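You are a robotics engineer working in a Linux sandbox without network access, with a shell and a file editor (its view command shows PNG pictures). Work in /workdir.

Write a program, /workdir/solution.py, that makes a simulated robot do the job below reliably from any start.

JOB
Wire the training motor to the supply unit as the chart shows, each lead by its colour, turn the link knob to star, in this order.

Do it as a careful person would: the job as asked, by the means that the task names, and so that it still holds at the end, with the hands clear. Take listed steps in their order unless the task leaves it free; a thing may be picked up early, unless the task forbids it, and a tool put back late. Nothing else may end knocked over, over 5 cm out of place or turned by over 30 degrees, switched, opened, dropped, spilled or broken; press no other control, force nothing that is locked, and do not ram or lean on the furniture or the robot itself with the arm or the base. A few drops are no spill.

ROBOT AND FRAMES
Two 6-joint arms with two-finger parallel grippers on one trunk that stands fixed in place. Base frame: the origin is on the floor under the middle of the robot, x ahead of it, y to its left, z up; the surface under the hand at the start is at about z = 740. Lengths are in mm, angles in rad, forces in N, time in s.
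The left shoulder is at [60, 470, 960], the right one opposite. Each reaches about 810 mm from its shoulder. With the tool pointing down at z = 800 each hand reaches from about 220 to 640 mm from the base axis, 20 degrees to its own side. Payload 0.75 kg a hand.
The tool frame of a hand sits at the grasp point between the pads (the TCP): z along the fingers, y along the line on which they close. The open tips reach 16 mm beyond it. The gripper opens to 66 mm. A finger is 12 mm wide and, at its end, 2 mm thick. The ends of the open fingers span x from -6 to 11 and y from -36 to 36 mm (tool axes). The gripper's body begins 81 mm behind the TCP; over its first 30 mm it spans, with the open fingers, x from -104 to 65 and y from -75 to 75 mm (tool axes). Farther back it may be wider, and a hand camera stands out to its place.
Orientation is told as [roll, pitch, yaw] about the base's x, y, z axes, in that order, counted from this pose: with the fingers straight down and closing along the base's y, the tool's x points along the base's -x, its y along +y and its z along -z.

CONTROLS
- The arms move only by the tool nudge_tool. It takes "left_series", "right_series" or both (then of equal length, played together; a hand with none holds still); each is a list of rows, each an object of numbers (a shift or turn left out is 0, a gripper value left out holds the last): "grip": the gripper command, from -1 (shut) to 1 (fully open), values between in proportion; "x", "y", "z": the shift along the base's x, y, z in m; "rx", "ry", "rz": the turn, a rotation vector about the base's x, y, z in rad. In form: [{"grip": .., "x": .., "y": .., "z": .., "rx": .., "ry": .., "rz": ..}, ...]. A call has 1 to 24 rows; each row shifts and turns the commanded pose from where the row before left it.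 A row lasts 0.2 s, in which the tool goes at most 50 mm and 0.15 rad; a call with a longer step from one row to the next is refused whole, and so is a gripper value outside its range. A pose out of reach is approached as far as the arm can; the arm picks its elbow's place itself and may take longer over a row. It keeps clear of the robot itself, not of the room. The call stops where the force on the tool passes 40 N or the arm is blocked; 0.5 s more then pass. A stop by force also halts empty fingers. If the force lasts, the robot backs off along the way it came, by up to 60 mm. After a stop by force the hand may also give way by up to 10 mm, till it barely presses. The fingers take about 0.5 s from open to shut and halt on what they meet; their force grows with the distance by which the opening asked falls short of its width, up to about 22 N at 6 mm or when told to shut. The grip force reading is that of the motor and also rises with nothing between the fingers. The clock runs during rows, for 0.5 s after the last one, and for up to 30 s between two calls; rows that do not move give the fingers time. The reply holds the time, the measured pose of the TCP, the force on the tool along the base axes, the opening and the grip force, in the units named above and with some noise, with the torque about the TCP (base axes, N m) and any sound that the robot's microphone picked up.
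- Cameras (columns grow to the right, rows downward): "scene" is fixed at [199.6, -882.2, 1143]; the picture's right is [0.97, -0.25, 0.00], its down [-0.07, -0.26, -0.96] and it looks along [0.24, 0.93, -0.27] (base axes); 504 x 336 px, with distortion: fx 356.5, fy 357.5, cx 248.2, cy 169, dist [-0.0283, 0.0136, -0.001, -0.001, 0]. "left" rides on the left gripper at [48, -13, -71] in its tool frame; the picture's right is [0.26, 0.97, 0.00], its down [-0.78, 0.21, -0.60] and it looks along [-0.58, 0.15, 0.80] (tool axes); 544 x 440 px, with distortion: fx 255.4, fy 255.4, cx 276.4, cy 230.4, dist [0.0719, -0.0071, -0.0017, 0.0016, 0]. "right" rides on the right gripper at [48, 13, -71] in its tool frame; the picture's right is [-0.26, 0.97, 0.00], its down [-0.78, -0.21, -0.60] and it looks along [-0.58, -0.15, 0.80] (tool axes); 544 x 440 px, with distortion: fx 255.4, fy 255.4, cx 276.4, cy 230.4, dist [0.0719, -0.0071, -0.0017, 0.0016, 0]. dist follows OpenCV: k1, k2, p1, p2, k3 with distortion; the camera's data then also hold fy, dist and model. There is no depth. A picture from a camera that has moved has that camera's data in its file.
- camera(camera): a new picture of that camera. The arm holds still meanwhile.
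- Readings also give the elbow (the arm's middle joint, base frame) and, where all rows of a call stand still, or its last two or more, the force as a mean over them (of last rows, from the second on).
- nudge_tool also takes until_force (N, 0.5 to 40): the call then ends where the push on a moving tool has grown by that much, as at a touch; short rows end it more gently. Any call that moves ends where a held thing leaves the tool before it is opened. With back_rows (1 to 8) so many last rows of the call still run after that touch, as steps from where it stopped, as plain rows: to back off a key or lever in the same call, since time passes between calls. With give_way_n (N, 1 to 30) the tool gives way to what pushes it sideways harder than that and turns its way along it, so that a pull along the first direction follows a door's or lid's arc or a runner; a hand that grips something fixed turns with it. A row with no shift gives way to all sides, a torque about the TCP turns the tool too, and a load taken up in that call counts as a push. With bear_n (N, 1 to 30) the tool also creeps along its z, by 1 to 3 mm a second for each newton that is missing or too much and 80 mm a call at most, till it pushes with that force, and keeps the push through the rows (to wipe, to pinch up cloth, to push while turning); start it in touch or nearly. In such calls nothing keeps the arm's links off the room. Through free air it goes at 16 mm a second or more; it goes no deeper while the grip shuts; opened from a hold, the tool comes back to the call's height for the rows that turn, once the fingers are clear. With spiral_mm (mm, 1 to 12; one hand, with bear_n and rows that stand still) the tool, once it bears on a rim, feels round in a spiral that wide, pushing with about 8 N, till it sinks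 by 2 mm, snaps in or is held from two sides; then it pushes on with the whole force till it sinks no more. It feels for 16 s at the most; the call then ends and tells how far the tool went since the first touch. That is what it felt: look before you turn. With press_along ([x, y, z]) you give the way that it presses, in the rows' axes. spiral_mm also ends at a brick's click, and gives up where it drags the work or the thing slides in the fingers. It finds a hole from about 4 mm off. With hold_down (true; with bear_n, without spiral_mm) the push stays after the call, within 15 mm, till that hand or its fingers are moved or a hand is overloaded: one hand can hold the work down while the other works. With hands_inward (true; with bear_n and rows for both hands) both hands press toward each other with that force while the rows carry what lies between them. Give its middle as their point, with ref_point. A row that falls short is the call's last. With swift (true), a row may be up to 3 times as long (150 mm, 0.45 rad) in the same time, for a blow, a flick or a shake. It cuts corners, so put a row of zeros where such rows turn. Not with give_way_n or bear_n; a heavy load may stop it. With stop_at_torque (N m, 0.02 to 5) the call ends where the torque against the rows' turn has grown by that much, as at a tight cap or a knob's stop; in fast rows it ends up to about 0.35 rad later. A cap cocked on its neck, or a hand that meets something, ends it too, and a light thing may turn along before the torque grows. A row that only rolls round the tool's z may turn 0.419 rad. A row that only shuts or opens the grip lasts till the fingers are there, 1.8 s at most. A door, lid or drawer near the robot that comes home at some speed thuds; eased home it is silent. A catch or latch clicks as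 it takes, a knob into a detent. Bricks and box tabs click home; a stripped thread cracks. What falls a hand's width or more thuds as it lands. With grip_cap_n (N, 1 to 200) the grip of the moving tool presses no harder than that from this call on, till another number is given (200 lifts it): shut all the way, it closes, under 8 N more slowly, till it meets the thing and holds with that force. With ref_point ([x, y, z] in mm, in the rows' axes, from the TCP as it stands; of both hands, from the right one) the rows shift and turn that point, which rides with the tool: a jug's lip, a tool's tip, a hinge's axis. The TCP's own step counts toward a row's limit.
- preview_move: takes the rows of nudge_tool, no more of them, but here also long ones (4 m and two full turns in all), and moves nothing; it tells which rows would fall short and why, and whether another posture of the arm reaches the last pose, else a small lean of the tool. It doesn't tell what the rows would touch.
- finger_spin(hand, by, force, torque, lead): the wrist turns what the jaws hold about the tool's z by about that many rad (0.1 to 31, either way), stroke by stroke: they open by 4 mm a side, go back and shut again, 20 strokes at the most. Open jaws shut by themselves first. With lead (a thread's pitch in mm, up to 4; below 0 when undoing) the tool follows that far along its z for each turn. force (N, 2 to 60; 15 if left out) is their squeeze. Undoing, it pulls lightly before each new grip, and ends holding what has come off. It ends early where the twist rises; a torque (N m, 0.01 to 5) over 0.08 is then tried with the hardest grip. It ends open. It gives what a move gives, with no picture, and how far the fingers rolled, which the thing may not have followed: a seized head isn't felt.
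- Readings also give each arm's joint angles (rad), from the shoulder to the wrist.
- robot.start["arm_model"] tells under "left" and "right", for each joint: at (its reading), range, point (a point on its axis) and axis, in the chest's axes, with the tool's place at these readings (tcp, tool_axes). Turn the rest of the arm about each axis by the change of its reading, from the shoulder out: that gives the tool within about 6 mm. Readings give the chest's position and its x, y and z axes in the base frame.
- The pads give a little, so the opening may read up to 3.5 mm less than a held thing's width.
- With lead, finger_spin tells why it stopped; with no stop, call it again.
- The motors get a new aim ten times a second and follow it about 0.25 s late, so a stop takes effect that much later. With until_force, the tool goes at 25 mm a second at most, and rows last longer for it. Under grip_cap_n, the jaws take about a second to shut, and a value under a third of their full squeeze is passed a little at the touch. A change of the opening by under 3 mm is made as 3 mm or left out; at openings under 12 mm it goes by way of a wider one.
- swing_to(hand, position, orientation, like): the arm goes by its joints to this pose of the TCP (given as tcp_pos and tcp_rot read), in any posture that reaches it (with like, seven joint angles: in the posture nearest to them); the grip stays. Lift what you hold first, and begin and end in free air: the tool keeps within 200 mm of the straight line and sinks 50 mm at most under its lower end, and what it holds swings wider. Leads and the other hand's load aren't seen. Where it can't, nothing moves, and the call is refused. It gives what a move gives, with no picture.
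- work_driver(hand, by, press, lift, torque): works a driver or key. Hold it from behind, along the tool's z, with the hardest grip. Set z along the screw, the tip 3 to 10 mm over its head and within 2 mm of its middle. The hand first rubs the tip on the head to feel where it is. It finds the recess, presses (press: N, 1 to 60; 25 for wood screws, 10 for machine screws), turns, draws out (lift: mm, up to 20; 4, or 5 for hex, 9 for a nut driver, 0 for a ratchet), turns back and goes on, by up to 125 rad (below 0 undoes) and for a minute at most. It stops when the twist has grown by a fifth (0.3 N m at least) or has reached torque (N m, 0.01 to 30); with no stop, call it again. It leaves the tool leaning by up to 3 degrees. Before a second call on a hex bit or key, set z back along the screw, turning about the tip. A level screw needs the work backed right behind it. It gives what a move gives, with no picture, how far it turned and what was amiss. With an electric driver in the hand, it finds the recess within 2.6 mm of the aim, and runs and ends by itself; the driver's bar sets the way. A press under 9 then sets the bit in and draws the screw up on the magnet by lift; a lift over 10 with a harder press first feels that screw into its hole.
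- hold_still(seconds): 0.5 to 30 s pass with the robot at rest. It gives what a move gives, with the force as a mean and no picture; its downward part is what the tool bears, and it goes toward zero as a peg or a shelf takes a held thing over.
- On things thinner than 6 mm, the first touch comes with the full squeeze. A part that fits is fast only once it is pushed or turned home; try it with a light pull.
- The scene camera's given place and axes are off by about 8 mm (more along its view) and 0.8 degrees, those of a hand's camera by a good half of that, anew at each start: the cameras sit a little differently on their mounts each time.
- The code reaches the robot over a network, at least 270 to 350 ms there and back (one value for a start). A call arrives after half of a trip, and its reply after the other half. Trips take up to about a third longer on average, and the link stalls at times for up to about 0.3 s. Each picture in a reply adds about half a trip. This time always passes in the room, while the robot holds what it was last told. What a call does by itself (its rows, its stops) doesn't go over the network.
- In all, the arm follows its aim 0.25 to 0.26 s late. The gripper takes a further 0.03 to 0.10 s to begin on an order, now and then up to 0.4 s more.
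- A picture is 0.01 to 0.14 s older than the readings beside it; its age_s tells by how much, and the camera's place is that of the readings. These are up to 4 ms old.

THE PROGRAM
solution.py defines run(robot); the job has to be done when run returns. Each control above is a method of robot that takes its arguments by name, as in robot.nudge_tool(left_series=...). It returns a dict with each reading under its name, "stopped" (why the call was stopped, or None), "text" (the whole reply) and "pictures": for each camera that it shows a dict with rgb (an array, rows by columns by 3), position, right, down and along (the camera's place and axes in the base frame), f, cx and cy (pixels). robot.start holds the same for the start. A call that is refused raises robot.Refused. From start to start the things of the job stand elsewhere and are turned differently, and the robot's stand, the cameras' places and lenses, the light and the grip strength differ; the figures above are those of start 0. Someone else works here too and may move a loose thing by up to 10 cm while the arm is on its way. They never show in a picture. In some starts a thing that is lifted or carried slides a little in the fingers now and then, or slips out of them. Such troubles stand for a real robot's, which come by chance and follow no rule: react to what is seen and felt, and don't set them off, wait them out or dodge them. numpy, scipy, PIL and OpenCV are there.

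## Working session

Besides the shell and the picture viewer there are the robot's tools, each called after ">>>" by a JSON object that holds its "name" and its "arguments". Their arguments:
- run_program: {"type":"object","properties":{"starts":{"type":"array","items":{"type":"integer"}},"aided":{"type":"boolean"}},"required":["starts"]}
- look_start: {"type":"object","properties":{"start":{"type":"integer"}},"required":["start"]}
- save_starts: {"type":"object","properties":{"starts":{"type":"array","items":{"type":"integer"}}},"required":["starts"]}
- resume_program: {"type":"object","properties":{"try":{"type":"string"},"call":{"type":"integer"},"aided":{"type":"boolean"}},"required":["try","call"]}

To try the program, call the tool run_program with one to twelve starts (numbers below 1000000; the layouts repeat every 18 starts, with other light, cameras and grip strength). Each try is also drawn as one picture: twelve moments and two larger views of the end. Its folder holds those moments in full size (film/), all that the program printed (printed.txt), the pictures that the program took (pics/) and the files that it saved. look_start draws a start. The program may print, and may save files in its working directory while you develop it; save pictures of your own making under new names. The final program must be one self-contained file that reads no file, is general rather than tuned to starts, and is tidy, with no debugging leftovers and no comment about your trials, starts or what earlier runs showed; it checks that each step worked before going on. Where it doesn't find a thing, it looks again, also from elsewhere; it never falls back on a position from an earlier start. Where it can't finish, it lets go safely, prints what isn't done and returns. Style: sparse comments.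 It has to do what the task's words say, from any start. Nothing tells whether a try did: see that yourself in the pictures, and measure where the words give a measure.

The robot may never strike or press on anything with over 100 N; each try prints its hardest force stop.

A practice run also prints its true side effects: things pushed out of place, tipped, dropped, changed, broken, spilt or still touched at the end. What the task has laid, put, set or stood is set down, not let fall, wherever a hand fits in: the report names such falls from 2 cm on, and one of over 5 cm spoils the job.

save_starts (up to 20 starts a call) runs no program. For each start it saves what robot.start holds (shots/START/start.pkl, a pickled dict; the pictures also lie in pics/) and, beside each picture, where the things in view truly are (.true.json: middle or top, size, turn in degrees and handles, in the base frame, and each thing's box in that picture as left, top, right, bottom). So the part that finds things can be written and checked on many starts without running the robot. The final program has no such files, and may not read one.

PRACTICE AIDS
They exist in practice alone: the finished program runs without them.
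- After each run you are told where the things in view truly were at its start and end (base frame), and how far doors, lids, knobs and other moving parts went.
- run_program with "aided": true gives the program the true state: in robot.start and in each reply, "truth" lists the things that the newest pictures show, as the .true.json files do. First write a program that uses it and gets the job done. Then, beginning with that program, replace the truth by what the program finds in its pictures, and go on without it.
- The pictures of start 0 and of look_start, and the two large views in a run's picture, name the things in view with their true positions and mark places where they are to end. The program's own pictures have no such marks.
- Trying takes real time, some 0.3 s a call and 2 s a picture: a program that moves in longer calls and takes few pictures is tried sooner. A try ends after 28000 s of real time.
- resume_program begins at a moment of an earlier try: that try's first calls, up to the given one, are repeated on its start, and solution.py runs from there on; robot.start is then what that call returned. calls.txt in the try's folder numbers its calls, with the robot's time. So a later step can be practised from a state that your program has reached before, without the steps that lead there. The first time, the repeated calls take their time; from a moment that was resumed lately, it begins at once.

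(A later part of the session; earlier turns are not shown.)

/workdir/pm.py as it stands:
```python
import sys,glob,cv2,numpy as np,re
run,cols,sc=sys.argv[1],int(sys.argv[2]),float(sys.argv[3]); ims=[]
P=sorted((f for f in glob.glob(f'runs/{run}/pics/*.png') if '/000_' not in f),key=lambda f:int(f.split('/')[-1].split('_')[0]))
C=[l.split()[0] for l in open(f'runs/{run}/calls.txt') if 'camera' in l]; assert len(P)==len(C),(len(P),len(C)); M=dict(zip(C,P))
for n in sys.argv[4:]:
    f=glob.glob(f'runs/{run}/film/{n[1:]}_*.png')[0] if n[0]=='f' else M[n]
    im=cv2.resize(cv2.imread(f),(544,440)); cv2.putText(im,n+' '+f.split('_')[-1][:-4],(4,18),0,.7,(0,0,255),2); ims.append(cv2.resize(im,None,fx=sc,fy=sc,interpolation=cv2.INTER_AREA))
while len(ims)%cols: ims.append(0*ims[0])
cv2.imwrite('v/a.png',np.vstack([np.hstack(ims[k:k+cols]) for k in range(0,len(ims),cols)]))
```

>>> {"name": "run_program", "arguments": {"starts": [1040,1041,1042,1043,1044,1045,1046,1047,1048,1049], "aided": false}}

```text
start 1040: the program ran to its end; ended at 826 s after 483 calls; force stops 0; side effects: none; picture: runs/050_start1040/film.png
truly, at the start (base frame, mm): brown lead middle [488.0, -33.0, 743.0]; brown plug middle [499.0, 227.0, 746.0], turned 159.0 degrees; brown plug middle [513.0, -291.0, 746.0], turned 46.0 degrees; black lead middle [477.0, -109.0, 744.0]; black plug middle [490.0, 152.0, 746.0], turned -88.0 degrees; black plug middle [489.0, -369.0, 746.0], turned -178.0 degrees; grey lead middle [332.0, -186.0, 743.0]; grey plug middle [306.0, 74.0, 746.0], turned 9.0 degrees; grey plug middle [352.0, -445.0, 746.0], turned -170.0 degrees; blue lead middle [354.0, -129.0, 743.0]; blue plug middle [407.0, 127.0, 746.0], turned 84.0 degrees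; blue plug middle [272.0, -376.0, 747.0], turned -118.0 degrees; green lead middle [320.0, -220.0, 744.0]; green plug middle [355.0, 37.0, 746.0], turned 30.0 degrees; green plug middle [281.0, -477.0, 746.0], turned 179.0 degrees; link knob middle [582.0, -220.0, 830.0], turned to -45.0 degrees (shut -45.0, open 45.0)
truly, at the end (base frame, mm): brown lead middle [414.0, -61.0, 762.0]; brown plug middle [522.0, 110.0, 788.0], turned 15.0 degrees; brown plug middle [522.0, -220.0, 788.0], turned -96.0 degrees; black lead middle [405.0, -60.0, 761.0]; black plug middle [522.0, 70.0, 788.0], turned -90.0 degrees; black plug middle [522.0, -180.0, 788.0], turned -103.0 degrees; grey lead middle [400.0, -119.0, 763.0]; grey plug middle [521.0, 30.0, 788.0], turned -90.0 degrees; grey plug middle [522.0, -260.0, 788.0], turned 108.0 degrees; blue lead middle [402.0, -153.0, 761.0]; blue plug middle [522.0, -10.0, 788.0], turned -90.0 degrees; blue plug middle [522.0, -300.0, 788.0], turned 172.0 degrees; green lead middle [383.0, -93.0, 763.0]; green plug middle [521.0, -50.0, 788.0], turned 86.0 degrees; green plug middle [522.0, -140.0, 788.0], turned -84.0 degrees; link knob middle [582.0, -220.0, 830.0], turned to 45.0 degrees (shut -45.0, open 45.0)
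truly, parts that move: link knob turns from -45 (shut) to 45 (open) degrees: -45 at the start, -45 to 45 on the way, 45 at the end
Trying anew: the fingers do not get down beside the brown plug.
Trying anew: the fingers do not get down beside the black plug.
Trying anew: the fingers do not get down beside the black plug.
Done: the motor is wired and the knob is at star.

start 1041: the program ran to its end; ended at 779 s after 441 calls; force stops 0; side effects: none; picture: runs/050_start1041/film.png
truly, at the start (base frame, mm): brown lead middle [455.0, 86.0, 743.0]; brown plug middle [420.0, 345.0, 746.0], turned 130.0 degrees; brown plug middle [490.0, -174.0, 746.0], turned 141.0 degrees; black lead middle [515.0, -6.0, 743.0]; black plug middle [507.0, 255.0, 746.0], turned 48.0 degrees; black plug middle [523.0, -269.0, 746.0], turned 57.0 degrees; grey lead middle [397.0, -80.0, 743.0]; grey plug middle [406.0, 181.0, 746.0], turned 12.0 degrees; grey plug middle [388.0, -337.0, 746.0], turned -44.0 degrees; blue lead middle [434.0, 3.0, 743.0]; blue plug middle [404.0, 261.0, 746.0], turned 116.0 degrees; blue plug middle [449.0, -258.0, 746.0], turned 81.0 degrees; green lead middle [377.0, -124.0, 743.0]; green plug middle [348.0, 135.0, 746.0], turned -165.0 degrees; green plug middle [431.0, -378.0, 746.0], turned 47.0 degrees; link knob middle [582.0, -120.0, 830.0], turned to -45.0 degrees (shut -45.0, open 45.0)
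truly, at the end (base frame, mm): brown lead middle [412.0, 46.0, 761.0]; brown plug middle [522.0, 210.0, 788.0], turned -93.0 degrees; brown plug middle [522.0, -120.0, 788.0], turned 177.0 degrees; black lead middle [395.0, 48.0, 760.0]; black plug middle [522.0, 170.0, 788.0], turned 1.0 degrees; black plug middle [522.0, -80.0, 788.0], turned -88.0 degrees; grey lead middle [400.0, -16.0, 765.0]; grey plug middle [522.0, 130.0, 788.0], turned 71.0 degrees; grey plug middle [522.0, -160.0, 788.0], turned -21.0 degrees; blue lead middle [402.0, -56.0, 761.0]; blue plug middle [522.0, 90.0, 788.0], turned 49.0 degrees; blue plug middle [522.0, -200.0, 788.0], turned -164.0 degrees; green lead middle [384.0, -9.0, 762.0]; green plug middle [522.0, 50.0, 788.0], turned -88.0 degrees; green plug middle [522.0, -40.0, 788.0], turned -92.0 degrees; link knob middle [582.0, -120.0, 830.0], turned to 45.0 degrees (shut -45.0, open 45.0)
truly, parts that move: link knob turns from -45 (shut) to 45 (open) degrees: -45 at the start, -45 to 45 on the way, 45 at the end
Done: the motor is wired and the knob is at star.

start 1042: the program ran to its end; ended at 702 s after 407 calls; force stops 0; side effects: none; picture: runs/050_start1042/film.png
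truly, at the start (base frame, mm): brown lead middle [345.0, -102.0, 743.0]; brown plug middle [313.0, 158.0, 746.0], turned 111.0 degrees; brown plug middle [375.0, -362.0, 746.0], turned 128.0 degrees; black lead middle [412.0, -60.0, 743.0]; black plug middle [409.0, 201.0, 747.0], turned -89.0 degrees; black plug middle [415.0, -323.0, 746.0], turned 59.0 degrees; grey lead middle [263.0, -87.0, 743.0]; grey plug middle [243.0, 175.0, 746.0], turned 54.0 degrees; grey plug middle [283.0, -348.0, 746.0], turned 50.0 degrees; blue lead middle [417.0, 92.0, 743.0]; blue plug middle [442.0, 351.0, 746.0], turned 92.0 degrees; blue plug middle [466.0, -155.0, 746.0], turned -41.0 degrees; green lead middle [346.0, 6.0, 743.0]; green plug middle [316.0, 266.0, 746.0], turned 118.0 degrees; green plug middle [376.0, -255.0, 746.0], turned 118.0 degrees; link knob middle [532.0, -120.0, 830.0], turned to -45.0 degrees (shut -45.0, open 45.0)
truly, at the end (base frame, mm): brown lead middle [362.0, 42.0, 762.0]; brown plug middle [472.0, 210.0, 788.0], turned 26.0 degrees; brown plug middle [472.0, -120.0, 788.0], turned -88.0 degrees; black lead middle [366.0, 8.0, 762.0]; black plug middle [472.0, 170.0, 788.0], turned -42.0 degrees; black plug middle [472.0, -80.0, 788.0], turned 99.0 degrees; grey lead middle [350.0, -15.0, 767.0]; grey plug middle [472.0, 130.0, 788.0], turned -57.0 degrees; grey plug middle [472.0, -160.0, 788.0], turned -4.0 degrees; blue lead middle [370.0, -23.0, 763.0]; blue plug middle [472.0, 90.0, 788.0], turned 94.0 degrees; blue plug middle [472.0, -200.0, 788.0], turned -90.0 degrees; green lead middle [337.0, -11.0, 761.0]; green plug middle [472.0, 50.0, 788.0], turned -14.0 degrees; green plug middle [472.0, -40.0, 788.0], turned 133.0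 degrees; link knob middle [532.0, -120.0, 830.0], turned to 45.0 degrees (shut -45.0, open 45.0)
truly, parts that move: link knob turns from -45 (shut) to 45 (open) degrees: -45 at the start, -45 to 45 on the way, 45 at the end
Done: the motor is wired and the knob is at star.

start 1043: the program ran to its end; ended at 682 s after 379 calls; force stops 0; side effects: none; picture: runs/050_start1043/film.png
truly, at the start (base frame, mm): brown lead middle [331.0, -24.0, 743.0]; brown plug middle [340.0, 236.0, 746.0], turned 19.0 degrees; brown plug middle [330.0, -286.0, 746.0], turned 116.0 degrees; black lead middle [373.0, -218.0, 743.0]; black plug middle [430.0, 36.0, 746.0], turned 8.0 degrees; black plug middle [315.0, -471.0, 746.0], turned -55.0 degrees; grey lead middle [262.0, -168.0, 743.0]; grey plug middle [255.0, 95.0, 746.0], turned 52.0 degrees; grey plug middle [270.0, -429.0, 746.0], turned 48.0 degrees; blue lead middle [350.0, -93.0, 744.0]; blue plug middle [359.0, 168.0, 746.0], turned 133.0 degrees; blue plug middle [388.0, -345.0, 747.0], turned -66.0 degrees; green lead middle [310.0, -132.0, 743.0]; green plug middle [309.0, 129.0, 746.0], turned 120.0 degrees; green plug middle [312.0, -395.0, 746.0], turned 138.0 degrees; link knob middle [532.0, -220.0, 830.0], turned to -45.0 degrees (shut -45.0, open 45.0)
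truly, at the end (base frame, mm): brown lead middle [360.0, -53.0, 767.0]; brown plug middle [472.0, 110.0, 788.0], turned 74.0 degrees; brown plug middle [472.0, -220.0, 788.0], turned -36.0 degrees; black lead middle [346.0, -64.0, 760.0]; black plug middle [472.0, 70.0, 788.0], turned 77.0 degrees; black plug middle [472.0, -180.0, 788.0], turned 96.0 degrees; grey lead middle [349.0, -115.0, 768.0]; grey plug middle [472.0, 30.0, 788.0], turned 74.0 degrees; grey plug middle [472.0, -260.0, 788.0], turned 70.0 degrees; blue lead middle [353.0, -147.0, 761.0]; blue plug middle [472.0, -10.0, 788.0], turned -89.0 degrees; blue plug middle [472.0, -300.0, 788.0], turned 9.0 degrees; green lead middle [334.0, -98.0, 762.0]; green plug middle [472.0, -50.0, 788.0], turned -90.0 degrees; green plug middle [472.0, -140.0, 788.0], turned 93.0 degrees; link knob middle [532.0, -220.0, 830.0], turned to 45.0 degrees (shut -45.0, open 45.0)
truly, parts that move: link knob turns from -45 (shut) to 45 (open) degrees: -45 at the start, -45 to 45 on the way, 45 at the end
Done: the motor is wired and the knob is at star.

start 1044: the program ran to its end; ended at 696 s after 396 calls; force stops 0; side effects: none; picture: runs/050_start1044/film.png
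truly, at the start (base frame, mm): brown lead middle [382.0, -70.0, 743.0]; brown plug middle [404.0, 182.0, 746.0], turned -11.0 degrees; brown plug middle [390.0, -327.0, 746.0], turned 40.0 degrees; black lead middle [463.0, 18.0, 743.0]; black plug middle [465.0, 279.0, 746.0], turned 46.0 degrees; black plug middle [461.0, -245.0, 746.0], turned 55.0 degrees; grey lead middle [294.0, -33.0, 743.0]; grey plug middle [294.0, 230.0, 746.0], turned 50.0 degrees; grey plug middle [294.0, -294.0, 746.0], turned 46.0 degrees; blue lead middle [422.0, 34.0, 743.0]; blue plug middle [414.0, 296.0, 746.0], turned 80.0 degrees; blue plug middle [433.0, -227.0, 746.0], turned 91.0 degrees; green lead middle [404.0, -78.0, 744.0]; green plug middle [441.0, 179.0, 746.0], turned 155.0 degrees; green plug middle [354.0, -334.0, 746.0], turned -29.0 degrees; link knob middle [582.0, -120.0, 830.0], turned to -45.0 degrees (shut -45.0, open 45.0)
truly, at the end (base frame, mm): brown lead middle [412.0, 37.0, 762.0]; brown plug middle [522.0, 210.0, 788.0], turned 41.0 degrees; brown plug middle [522.0, -120.0, 788.0], turned 122.0 degrees; black lead middle [396.0, 52.0, 761.0]; black plug middle [522.0, 170.0, 788.0], turned -59.0 degrees; black plug middle [522.0, -80.0, 788.0], turned 108.0 degrees; grey lead middle [400.0, -15.0, 768.0]; grey plug middle [522.0, 130.0, 788.0], turned -70.0 degrees; grey plug middle [522.0, -160.0, 788.0], turned -87.0 degrees; blue lead middle [408.0, -37.0, 763.0]; blue plug middle [522.0, 90.0, 788.0], turned -16.0 degrees; blue plug middle [522.0, -200.0, 788.0], turned -33.0 degrees; green lead middle [385.0, -6.0, 762.0]; green plug middle [522.0, 50.0, 788.0], turned -88.0 degrees; green plug middle [522.0, -40.0, 788.0], turned -91.0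 degrees; link knob middle [582.0, -120.0, 830.0], turned to 45.0 degrees (shut -45.0, open 45.0)
truly, parts that move: link knob turns from -45 (shut) to 45 (open) degrees: -45 at the start, -45 to 45 on the way, 45 at the end
Done: the motor is wired and the knob is at star.

start 1045: the program ran to its end; ended at 945 s after 515 calls; force stops 0; side effects: none; picture: runs/050_start1045/film.png
truly, at the start (base frame, mm): brown lead middle [373.0, -125.0, 743.0]; brown plug middle [394.0, 135.0, 746.0], turned 27.0 degrees; brown plug middle [358.0, -387.0, 746.0], turned 156.0 degrees; black lead middle [493.0, -144.0, 745.0]; black plug middle [511.0, 116.0, 746.0], turned -91.0 degrees; black plug middle [478.0, -406.0, 746.0], turned 51.0 degrees; grey lead middle [372.0, 39.0, 744.0]; grey plug middle [391.0, 298.0, 746.0], turned 7.0 degrees; grey plug middle [381.0, -221.0, 747.0], turned -87.0 degrees; blue lead middle [489.0, -3.0, 743.0]; blue plug middle [522.0, 250.0, 746.0], turned 95.0 degrees; blue plug middle [431.0, -249.0, 746.0], turned 169.0 degrees; green lead middle [470.0, 47.0, 743.0]; green plug middle [441.0, 307.0, 746.0], turned 108.0 degrees; green plug middle [511.0, -212.0, 746.0], turned 63.0 degrees; link knob middle [582.0, -170.0, 830.0], turned to -45.0 degrees (shut -45.0, open 45.0)
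truly, at the end (base frame, mm): brown lead middle [439.0, -23.0, 767.0]; brown plug middle [522.0, 159.0, 788.0], turned 92.0 degrees; brown plug middle [522.0, -170.0, 788.0], turned 140.0 degrees; black lead middle [448.0, 28.0, 760.0]; black plug middle [522.0, 120.0, 788.0], turned -90.0 degrees; black plug middle [522.0, -130.0, 788.0], turned -104.0 degrees; grey lead middle [449.0, -12.0, 776.0]; grey plug middle [522.0, 80.0, 788.0], turned 90.0 degrees; grey plug middle [522.0, -209.0, 788.0], turned -91.0 degrees; blue lead middle [467.0, -85.0, 757.0]; blue plug middle [522.0, 40.0, 788.0], turned -90.0 degrees; blue plug middle [522.0, -250.0, 788.0], turned -89.0 degrees; green lead middle [394.0, -25.0, 759.0]; green plug middle [522.0, 0.0, 788.0], turned -90.0 degrees; green plug middle [522.0, -90.0, 788.0], turned -98.0 degrees; link knob middle [582.0, -170.0, 830.0], turned to 45.0 degrees (shut -45.0, open 45.0)
truly, parts that move: link knob turns from -45 (shut) to 45 (open) degrees: -45 at the start, -45 to 45 on the way, 45 at the end
Done: the motor is wired and the knob is at star.

start 1046: the program ran to its end; ended at 691 s after 406 calls; force stops 0; side effects: none; picture: runs/050_start1046/film.png
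truly, at the start (base frame, mm): brown lead middle [513.0, 64.0, 743.0]; brown plug middle [525.0, 326.0, 746.0], turned 125.0 degrees; brown plug middle [501.0, -198.0, 746.0], turned 128.0 degrees; black lead middle [459.0, -83.0, 743.0]; black plug middle [439.0, 178.0, 746.0], turned 51.0 degrees; black plug middle [478.0, -345.0, 746.0], turned 60.0 degrees; grey lead middle [304.0, 46.0, 743.0]; grey plug middle [305.0, 308.0, 746.0], turned 50.0 degrees; grey plug middle [303.0, -216.0, 746.0], turned 46.0 degrees; blue lead middle [399.0, -7.0, 743.0]; blue plug middle [415.0, 255.0, 746.0], turned 84.0 degrees; blue plug middle [384.0, -268.0, 746.0], turned 58.0 degrees; green lead middle [377.0, 81.0, 743.0]; green plug middle [412.0, 340.0, 746.0], turned 125.0 degrees; green plug middle [342.0, -179.0, 746.0], turned 104.0 degrees; link knob middle [582.0, -120.0, 830.0], turned to -45.0 degrees (shut -45.0, open 45.0)
truly, at the end (base frame, mm): brown lead middle [412.0, 44.0, 760.0]; brown plug middle [522.0, 210.0, 788.0], turned 11.0 degrees; brown plug middle [522.0, -120.0, 788.0], turned -107.0 degrees; black lead middle [396.0, 37.0, 760.0]; black plug middle [522.0, 170.0, 788.0], turned -67.0 degrees; black plug middle [522.0, -80.0, 788.0], turned -157.0 degrees; grey lead middle [399.0, -16.0, 769.0]; grey plug middle [522.0, 130.0, 788.0], turned 58.0 degrees; grey plug middle [522.0, -160.0, 788.0], turned -81.0 degrees; blue lead middle [401.0, -53.0, 763.0]; blue plug middle [522.0, 90.0, 788.0], turned -35.0 degrees; blue plug middle [522.0, -200.0, 788.0], turned -122.0 degrees; green lead middle [383.0, 2.0, 762.0]; green plug middle [522.0, 50.0, 788.0], turned -88.0 degrees; green plug middle [522.0, -40.0, 788.0], turned -92.0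 degrees; link knob middle [582.0, -120.0, 830.0], turned to 45.0 degrees (shut -45.0, open 45.0)
truly, parts that move: link knob turns from -45 (shut) to 45 (open) degrees: -45 at the start, -45 to 45 on the way, 45 at the end
Done: the motor is wired and the knob is at star.

start 1047: the program ran to its end; ended at 719 s after 402 calls; force stops 0; side effects: none; picture: runs/050_start1047/film.png
truly, at the start (base frame, mm): brown lead middle [390.0, -14.0, 743.0]; brown plug middle [391.0, 249.0, 746.0], turned 123.0 degrees; brown plug middle [389.0, -275.0, 746.0], turned -171.0 degrees; black lead middle [471.0, -75.0, 743.0]; black plug middle [467.0, 187.0, 747.0], turned -92.0 degrees; black plug middle [476.0, -337.0, 746.0], turned 72.0 degrees; grey lead middle [375.0, -110.0, 743.0]; grey plug middle [360.0, 152.0, 746.0], turned 63.0 degrees; grey plug middle [392.0, -371.0, 746.0], turned 57.0 degrees; blue lead middle [459.0, 22.0, 743.0]; blue plug middle [488.0, 283.0, 746.0], turned 102.0 degrees; blue plug middle [430.0, -238.0, 746.0], turned 12.0 degrees; green lead middle [334.0, -37.0, 743.0]; green plug middle [342.0, 225.0, 746.0], turned 131.0 degrees; green plug middle [328.0, -299.0, 746.0], turned 110.0 degrees; link knob middle [582.0, -170.0, 830.0], turned to -45.0 degrees (shut -45.0, open 45.0)
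truly, at the end (base frame, mm): brown lead middle [410.0, -6.0, 762.0]; brown plug middle [522.0, 160.0, 788.0], turned 13.0 degrees; brown plug middle [522.0, -170.0, 788.0], turned -174.0 degrees; black lead middle [405.0, -30.0, 761.0]; black plug middle [522.0, 120.0, 788.0], turned -56.0 degrees; black plug middle [522.0, -130.0, 788.0], turned -179.0 degrees; grey lead middle [401.0, -65.0, 762.0]; grey plug middle [522.0, 80.0, 788.0], turned -88.0 degrees; grey plug middle [522.0, -210.0, 788.0], turned 129.0 degrees; blue lead middle [421.0, -85.0, 759.0]; blue plug middle [522.0, 40.0, 788.0], turned -90.0 degrees; blue plug middle [522.0, -250.0, 788.0], turned -90.0 degrees; green lead middle [383.0, -45.0, 763.0]; green plug middle [522.0, 0.0, 788.0], turned -89.0 degrees; green plug middle [522.0, -90.0, 788.0], turned -158.0 degrees; link knob middle [582.0, -170.0, 830.0], turned to 45.0 degrees (shut -45.0, open 45.0)
truly, parts that move: link knob turns from -45 (shut) to 45 (open) degrees: -45 at the start, -45 to 45 on the way, 45 at the end
Done: the motor is wired and the knob is at star.

start 1048: the program ran to its end; ended at 761 s after 442 calls; force stops 0; side effects: none; picture: runs/050_start1048/film.png
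truly, at the start (base frame, mm): brown lead middle [416.0, -166.0, 744.0]; brown plug middle [366.0, 86.0, 746.0], turned 103.0 degrees; brown plug middle [411.0, -426.0, 746.0], turned 114.0 degrees; black lead middle [431.0, -71.0, 744.0]; black plug middle [446.0, 187.0, 746.0], turned 150.0 degrees; black plug middle [431.0, -332.0, 746.0], turned 8.0 degrees; grey lead middle [252.0, -171.0, 743.0]; grey plug middle [235.0, 91.0, 746.0], turned 54.0 degrees; grey plug middle [271.0, -432.0, 746.0], turned 50.0 degrees; blue lead middle [365.0, -46.0, 743.0]; blue plug middle [348.0, 216.0, 746.0], turned 72.0 degrees; blue plug middle [384.0, -307.0, 746.0], turned 72.0 degrees; green lead middle [305.0, -126.0, 743.0]; green plug middle [275.0, 134.0, 746.0], turned 139.0 degrees; green plug middle [335.0, -387.0, 746.0], turned 118.0 degrees; link knob middle [532.0, -220.0, 830.0], turned to -45.0 degrees (shut -45.0, open 45.0)
truly, at the end (base frame, mm): brown lead middle [360.0, -57.0, 763.0]; brown plug middle [472.0, 110.0, 788.0], turned 41.0 degrees; brown plug middle [472.0, -220.0, 788.0], turned -90.0 degrees; black lead middle [350.0, -56.0, 760.0]; black plug middle [472.0, 70.0, 788.0], turned -44.0 degrees; black plug middle [472.0, -180.0, 788.0], turned -90.0 degrees; grey lead middle [350.0, -119.0, 769.0]; grey plug middle [472.0, 30.0, 788.0], turned -90.0 degrees; grey plug middle [472.0, -260.0, 788.0], turned 103.0 degrees; blue lead middle [352.0, -152.0, 761.0]; blue plug middle [472.0, -10.0, 788.0], turned -89.0 degrees; blue plug middle [472.0, -300.0, 788.0], turned -34.0 degrees; green lead middle [335.0, -111.0, 762.0]; green plug middle [472.0, -140.0, 788.0], turned 89.0 degrees; link knob middle [532.0, -220.0, 830.0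], turned to 45.0 degrees (shut -45.0, open 45.0); scrap tray middle [455.0, 380.0, 755.0], turned -90.0 degrees
truly, parts that move: link knob turns from -45 (shut) to 45 (open) degrees: -45 at the start, -45 to 45 on the way, 45 at the end
Trying anew: the fingers do not get down beside the black plug.
Trying anew: the fingers do not get down beside the black plug.
Trying anew: the fingers do not get down beside the black plug.
Done: the motor is wired and the knob is at star.

start 1049: the program ran to its end; ended at 742 s after 433 calls; force stops 0; side effects: none; picture: runs/050_start1049/film.png
truly, at the start (base frame, mm): brown lead middle [308.0, -47.0, 743.0]; brown plug middle [346.0, 211.0, 746.0], turned -156.0 degrees; brown plug middle [284.0, -307.0, 746.0], turned -153.0 degrees; black lead middle [372.0, -45.0, 743.0]; black plug middle [401.0, 215.0, 746.0], turned 69.0 degrees; black plug middle [342.0, -306.0, 746.0], turned 24.0 degrees; grey lead middle [237.0, -21.0, 743.0]; grey plug middle [233.0, 241.0, 746.0], turned 51.0 degrees; grey plug middle [242.0, -283.0, 746.0], turned 47.0 degrees; blue lead middle [435.0, 117.0, 743.0]; blue plug middle [429.0, 379.0, 746.0], turned 88.0 degrees; blue plug middle [441.0, -145.0, 746.0], turned 64.0 degrees; green lead middle [391.0, 98.0, 745.0]; green plug middle [382.0, 354.0, 746.0], turned 1.0 degrees; green plug middle [335.0, -143.0, 747.0], turned -126.0 degrees; link knob middle [532.0, -70.0, 830.0], turned to -45.0 degrees (shut -45.0, open 45.0)
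truly, at the end (base frame, mm): brown lead middle [361.0, 95.0, 767.0]; brown plug middle [472.0, 260.0, 788.0], turned 10.0 degrees; brown plug middle [472.0, -70.0, 788.0], turned 161.0 degrees; black lead middle [347.0, 84.0, 761.0]; black plug middle [472.0, 220.0, 788.0], turned -48.0 degrees; black plug middle [472.0, -30.0, 788.0], turned -92.0 degrees; grey lead middle [350.0, 38.0, 762.0]; grey plug middle [472.0, 180.0, 788.0], turned 107.0 degrees; grey plug middle [472.0, -110.0, 788.0], turned -44.0 degrees; blue lead middle [384.0, 12.0, 761.0]; blue plug middle [472.0, 140.0, 788.0], turned -84.0 degrees; blue plug middle [472.0, -150.0, 788.0], turned -112.0 degrees; green lead middle [389.0, 15.0, 760.0]; green plug middle [472.0, 100.0, 788.0], turned -55.0 degrees; green plug middle [472.0, 10.0, 788.0], turned -90.0 degrees; link knob middle [532.0, -70.0, 830.0], turned to 45.0 degrees (shut -45.0, open 45.0)
truly, parts that move: link knob turns from -45 (shut) to 45 (open) degrees: -45 at the start, -45 to 45 on the way, 45 at the end
Done: the motor is wired and the knob is at star.
```

```bash
cd /workdir; awk '$4=="camera"{print $1}' runs/050_start1048/calls.txt | tail -9 | tr '\n' ' '; ls runs/050_start1048/film; python pm.py 050_start1048 3 0.9 $(awk '$4=="camera"{print $1}' runs/050_start1048/calls.txt | tail -6); cp v/a.png v/c1048.png; python pm.py 050_start1045 3 0.9 $(awk '$4=="camera"{print $1}' runs/050_start1045/calls.txt | tail -6); cp v/a.png v/c1045.png
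```

```text
375 392 395 403 420 423 425 428 440 00_0s.png
01_23s.png
02_56s.png
03_98s.png
04_143s.png
05_178s.png
06_239s.png
07_298s.png
08_373s.png
09_471s.png
10_617s.png
11_761s.png
```

View /workdir/runs/050_start1048/film.png

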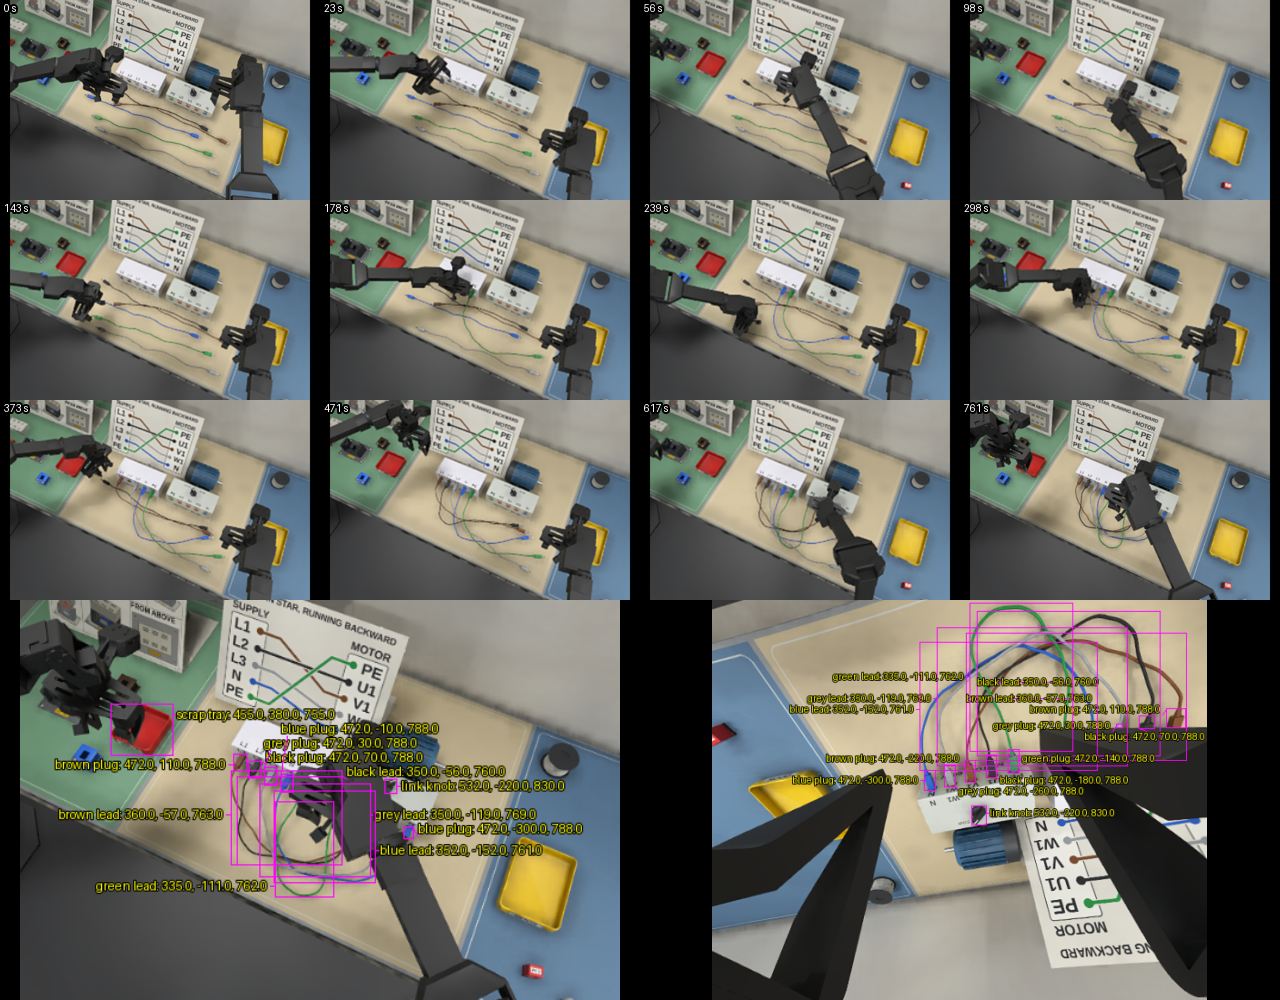

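View /workdir/v/c1048.png

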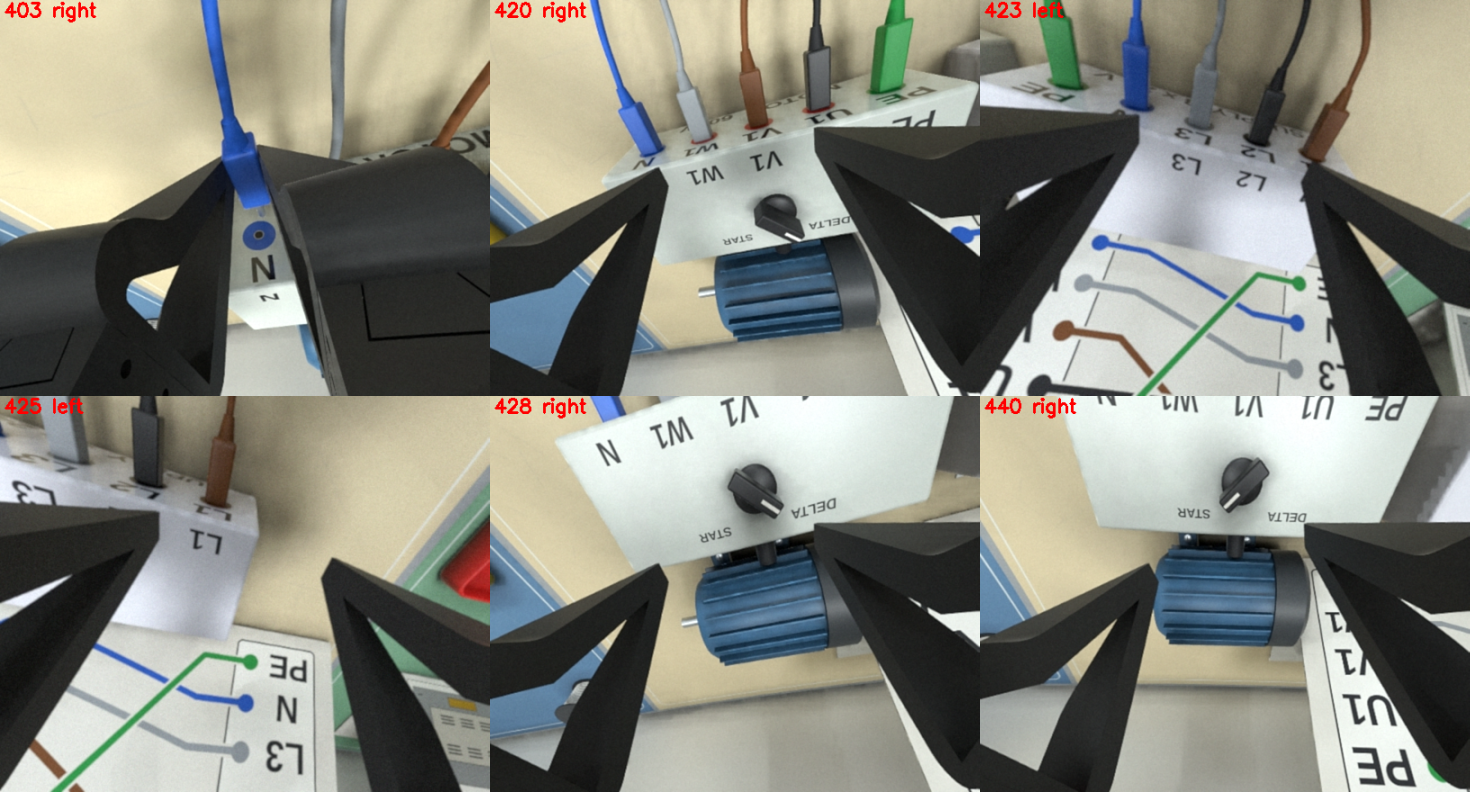

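View /workdir/v/c1045.png

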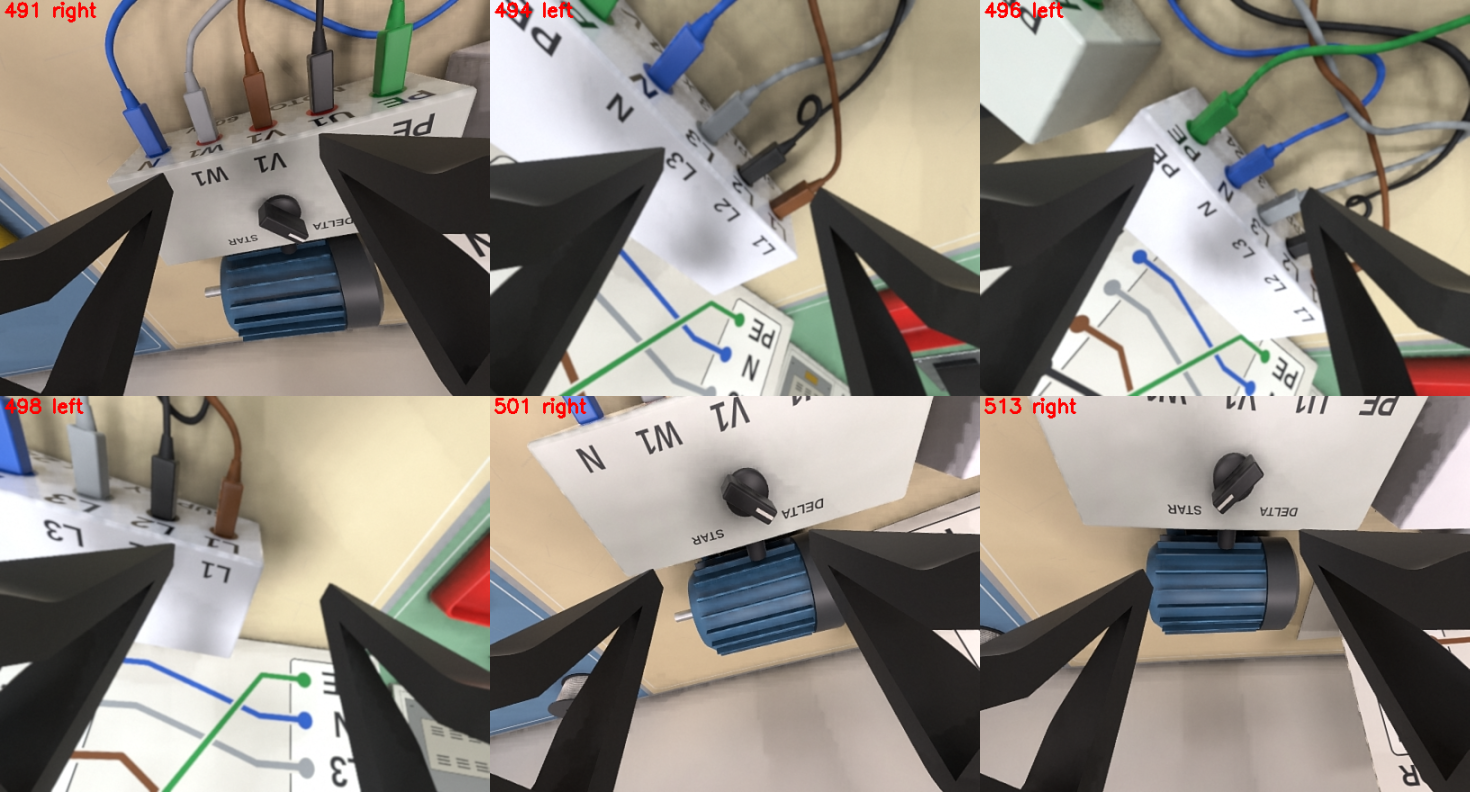

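```bash
cd /workdir && python - <<'EOF'
import cv2, numpy as np, glob
F=sorted(glob.glob('runs/050_start1048/film/*.png'))
ims=[cv2.imread(f) for f in F]
for f,im in zip(F,ims):
    h,w=im.shape[:2]; b,g,r=[im[...,k].astype(int) for k in range(3)]
    m=(r>110)&(r>2.2*g)&(r>2.2*b); m[:, int(.33*w):]=0
    y,x=np.nonzero(m); print(f[-12:], im.shape, m.sum(), (x.min(),x.max(),y.min(),y.max()) if len(x) else None)
h,w=ims[0].shape[:2]
crop=lambda im: cv2.resize(im[int(.1*h):int(.6*h), int(.05*w):int(.45*w)],None,fx=2,fy=2)
cv2.imwrite('v/a.png',np.vstack([np.hstack([crop(ims[k]) for k in row]) for row in ((2,7,8),(9,10,11))]))
EOF
grep -rl "scrap tray" shots/*/pics/*.json shots/*/*.json 2>/dev/null | head -3; cmp solution.py final_050.py && echo final-in-place
```

```text
lm/00_0s.png (400, 640, 3) 85 (np.int64(20), np.int64(140), np.int64(2), np.int64(109))
m/01_23s.png (400, 640, 3) 171 (np.int64(20), np.int64(150), np.int64(77), np.int64(112))
m/02_56s.png (400, 640, 3) 1826 (np.int64(111), np.int64(171), np.int64(102), np.int64(152))
m/03_98s.png (400, 640, 3) 1821 (np.int64(111), np.int64(170), np.int64(102), np.int64(152))
/04_143s.png (400, 640, 3) 1853 (np.int64(20), np.int64(170), np.int64(77), np.int64(152))
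/05_178s.png (400, 640, 3) 1351 (np.int64(20), np.int64(170), np.int64(77), np.int64(134))
/06_239s.png (400, 640, 3) 1864 (np.int64(20), np.int64(170), np.int64(77), np.int64(152))
/07_298s.png (400, 640, 3) 1558 (np.int64(20), np.int64(170), np.int64(77), np.int64(139))
/08_373s.png (400, 640, 3) 1484 (np.int64(20), np.int64(170), np.int64(77), np.int64(152))
/09_471s.png (400, 640, 3) 1771 (np.int64(112), np.int64(170), np.int64(102), np.int64(152))
/10_617s.png (400, 640, 3) 1826 (np.int64(111), np.int64(170), np.int64(102), np.int64(152))
/11_761s.png (400, 640, 3) 1107 (np.int64(65), np.int64(171), np.int64(2), np.int64(153))
final-in-place
```

View /workdir/v/a.png

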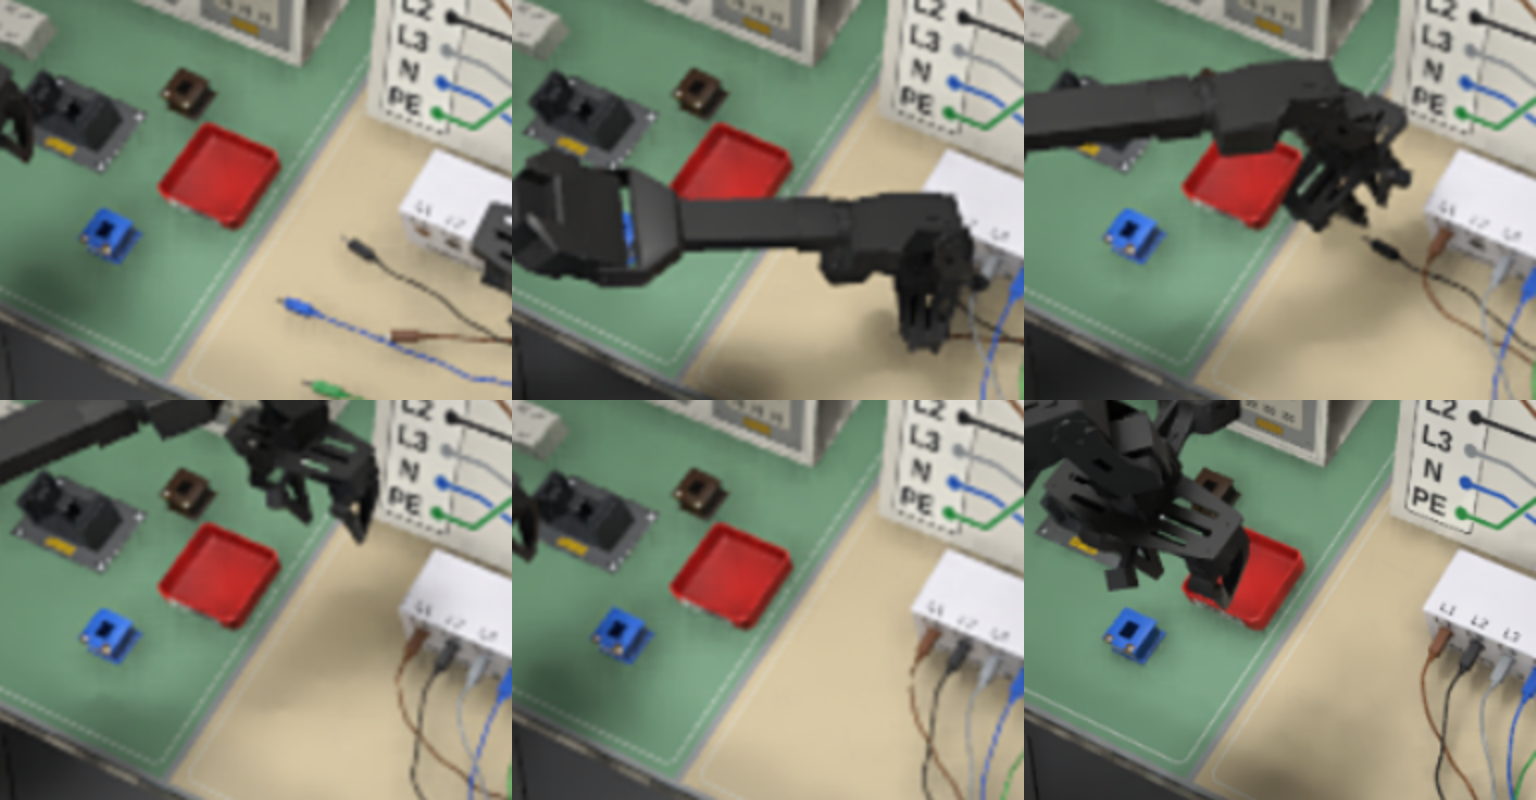

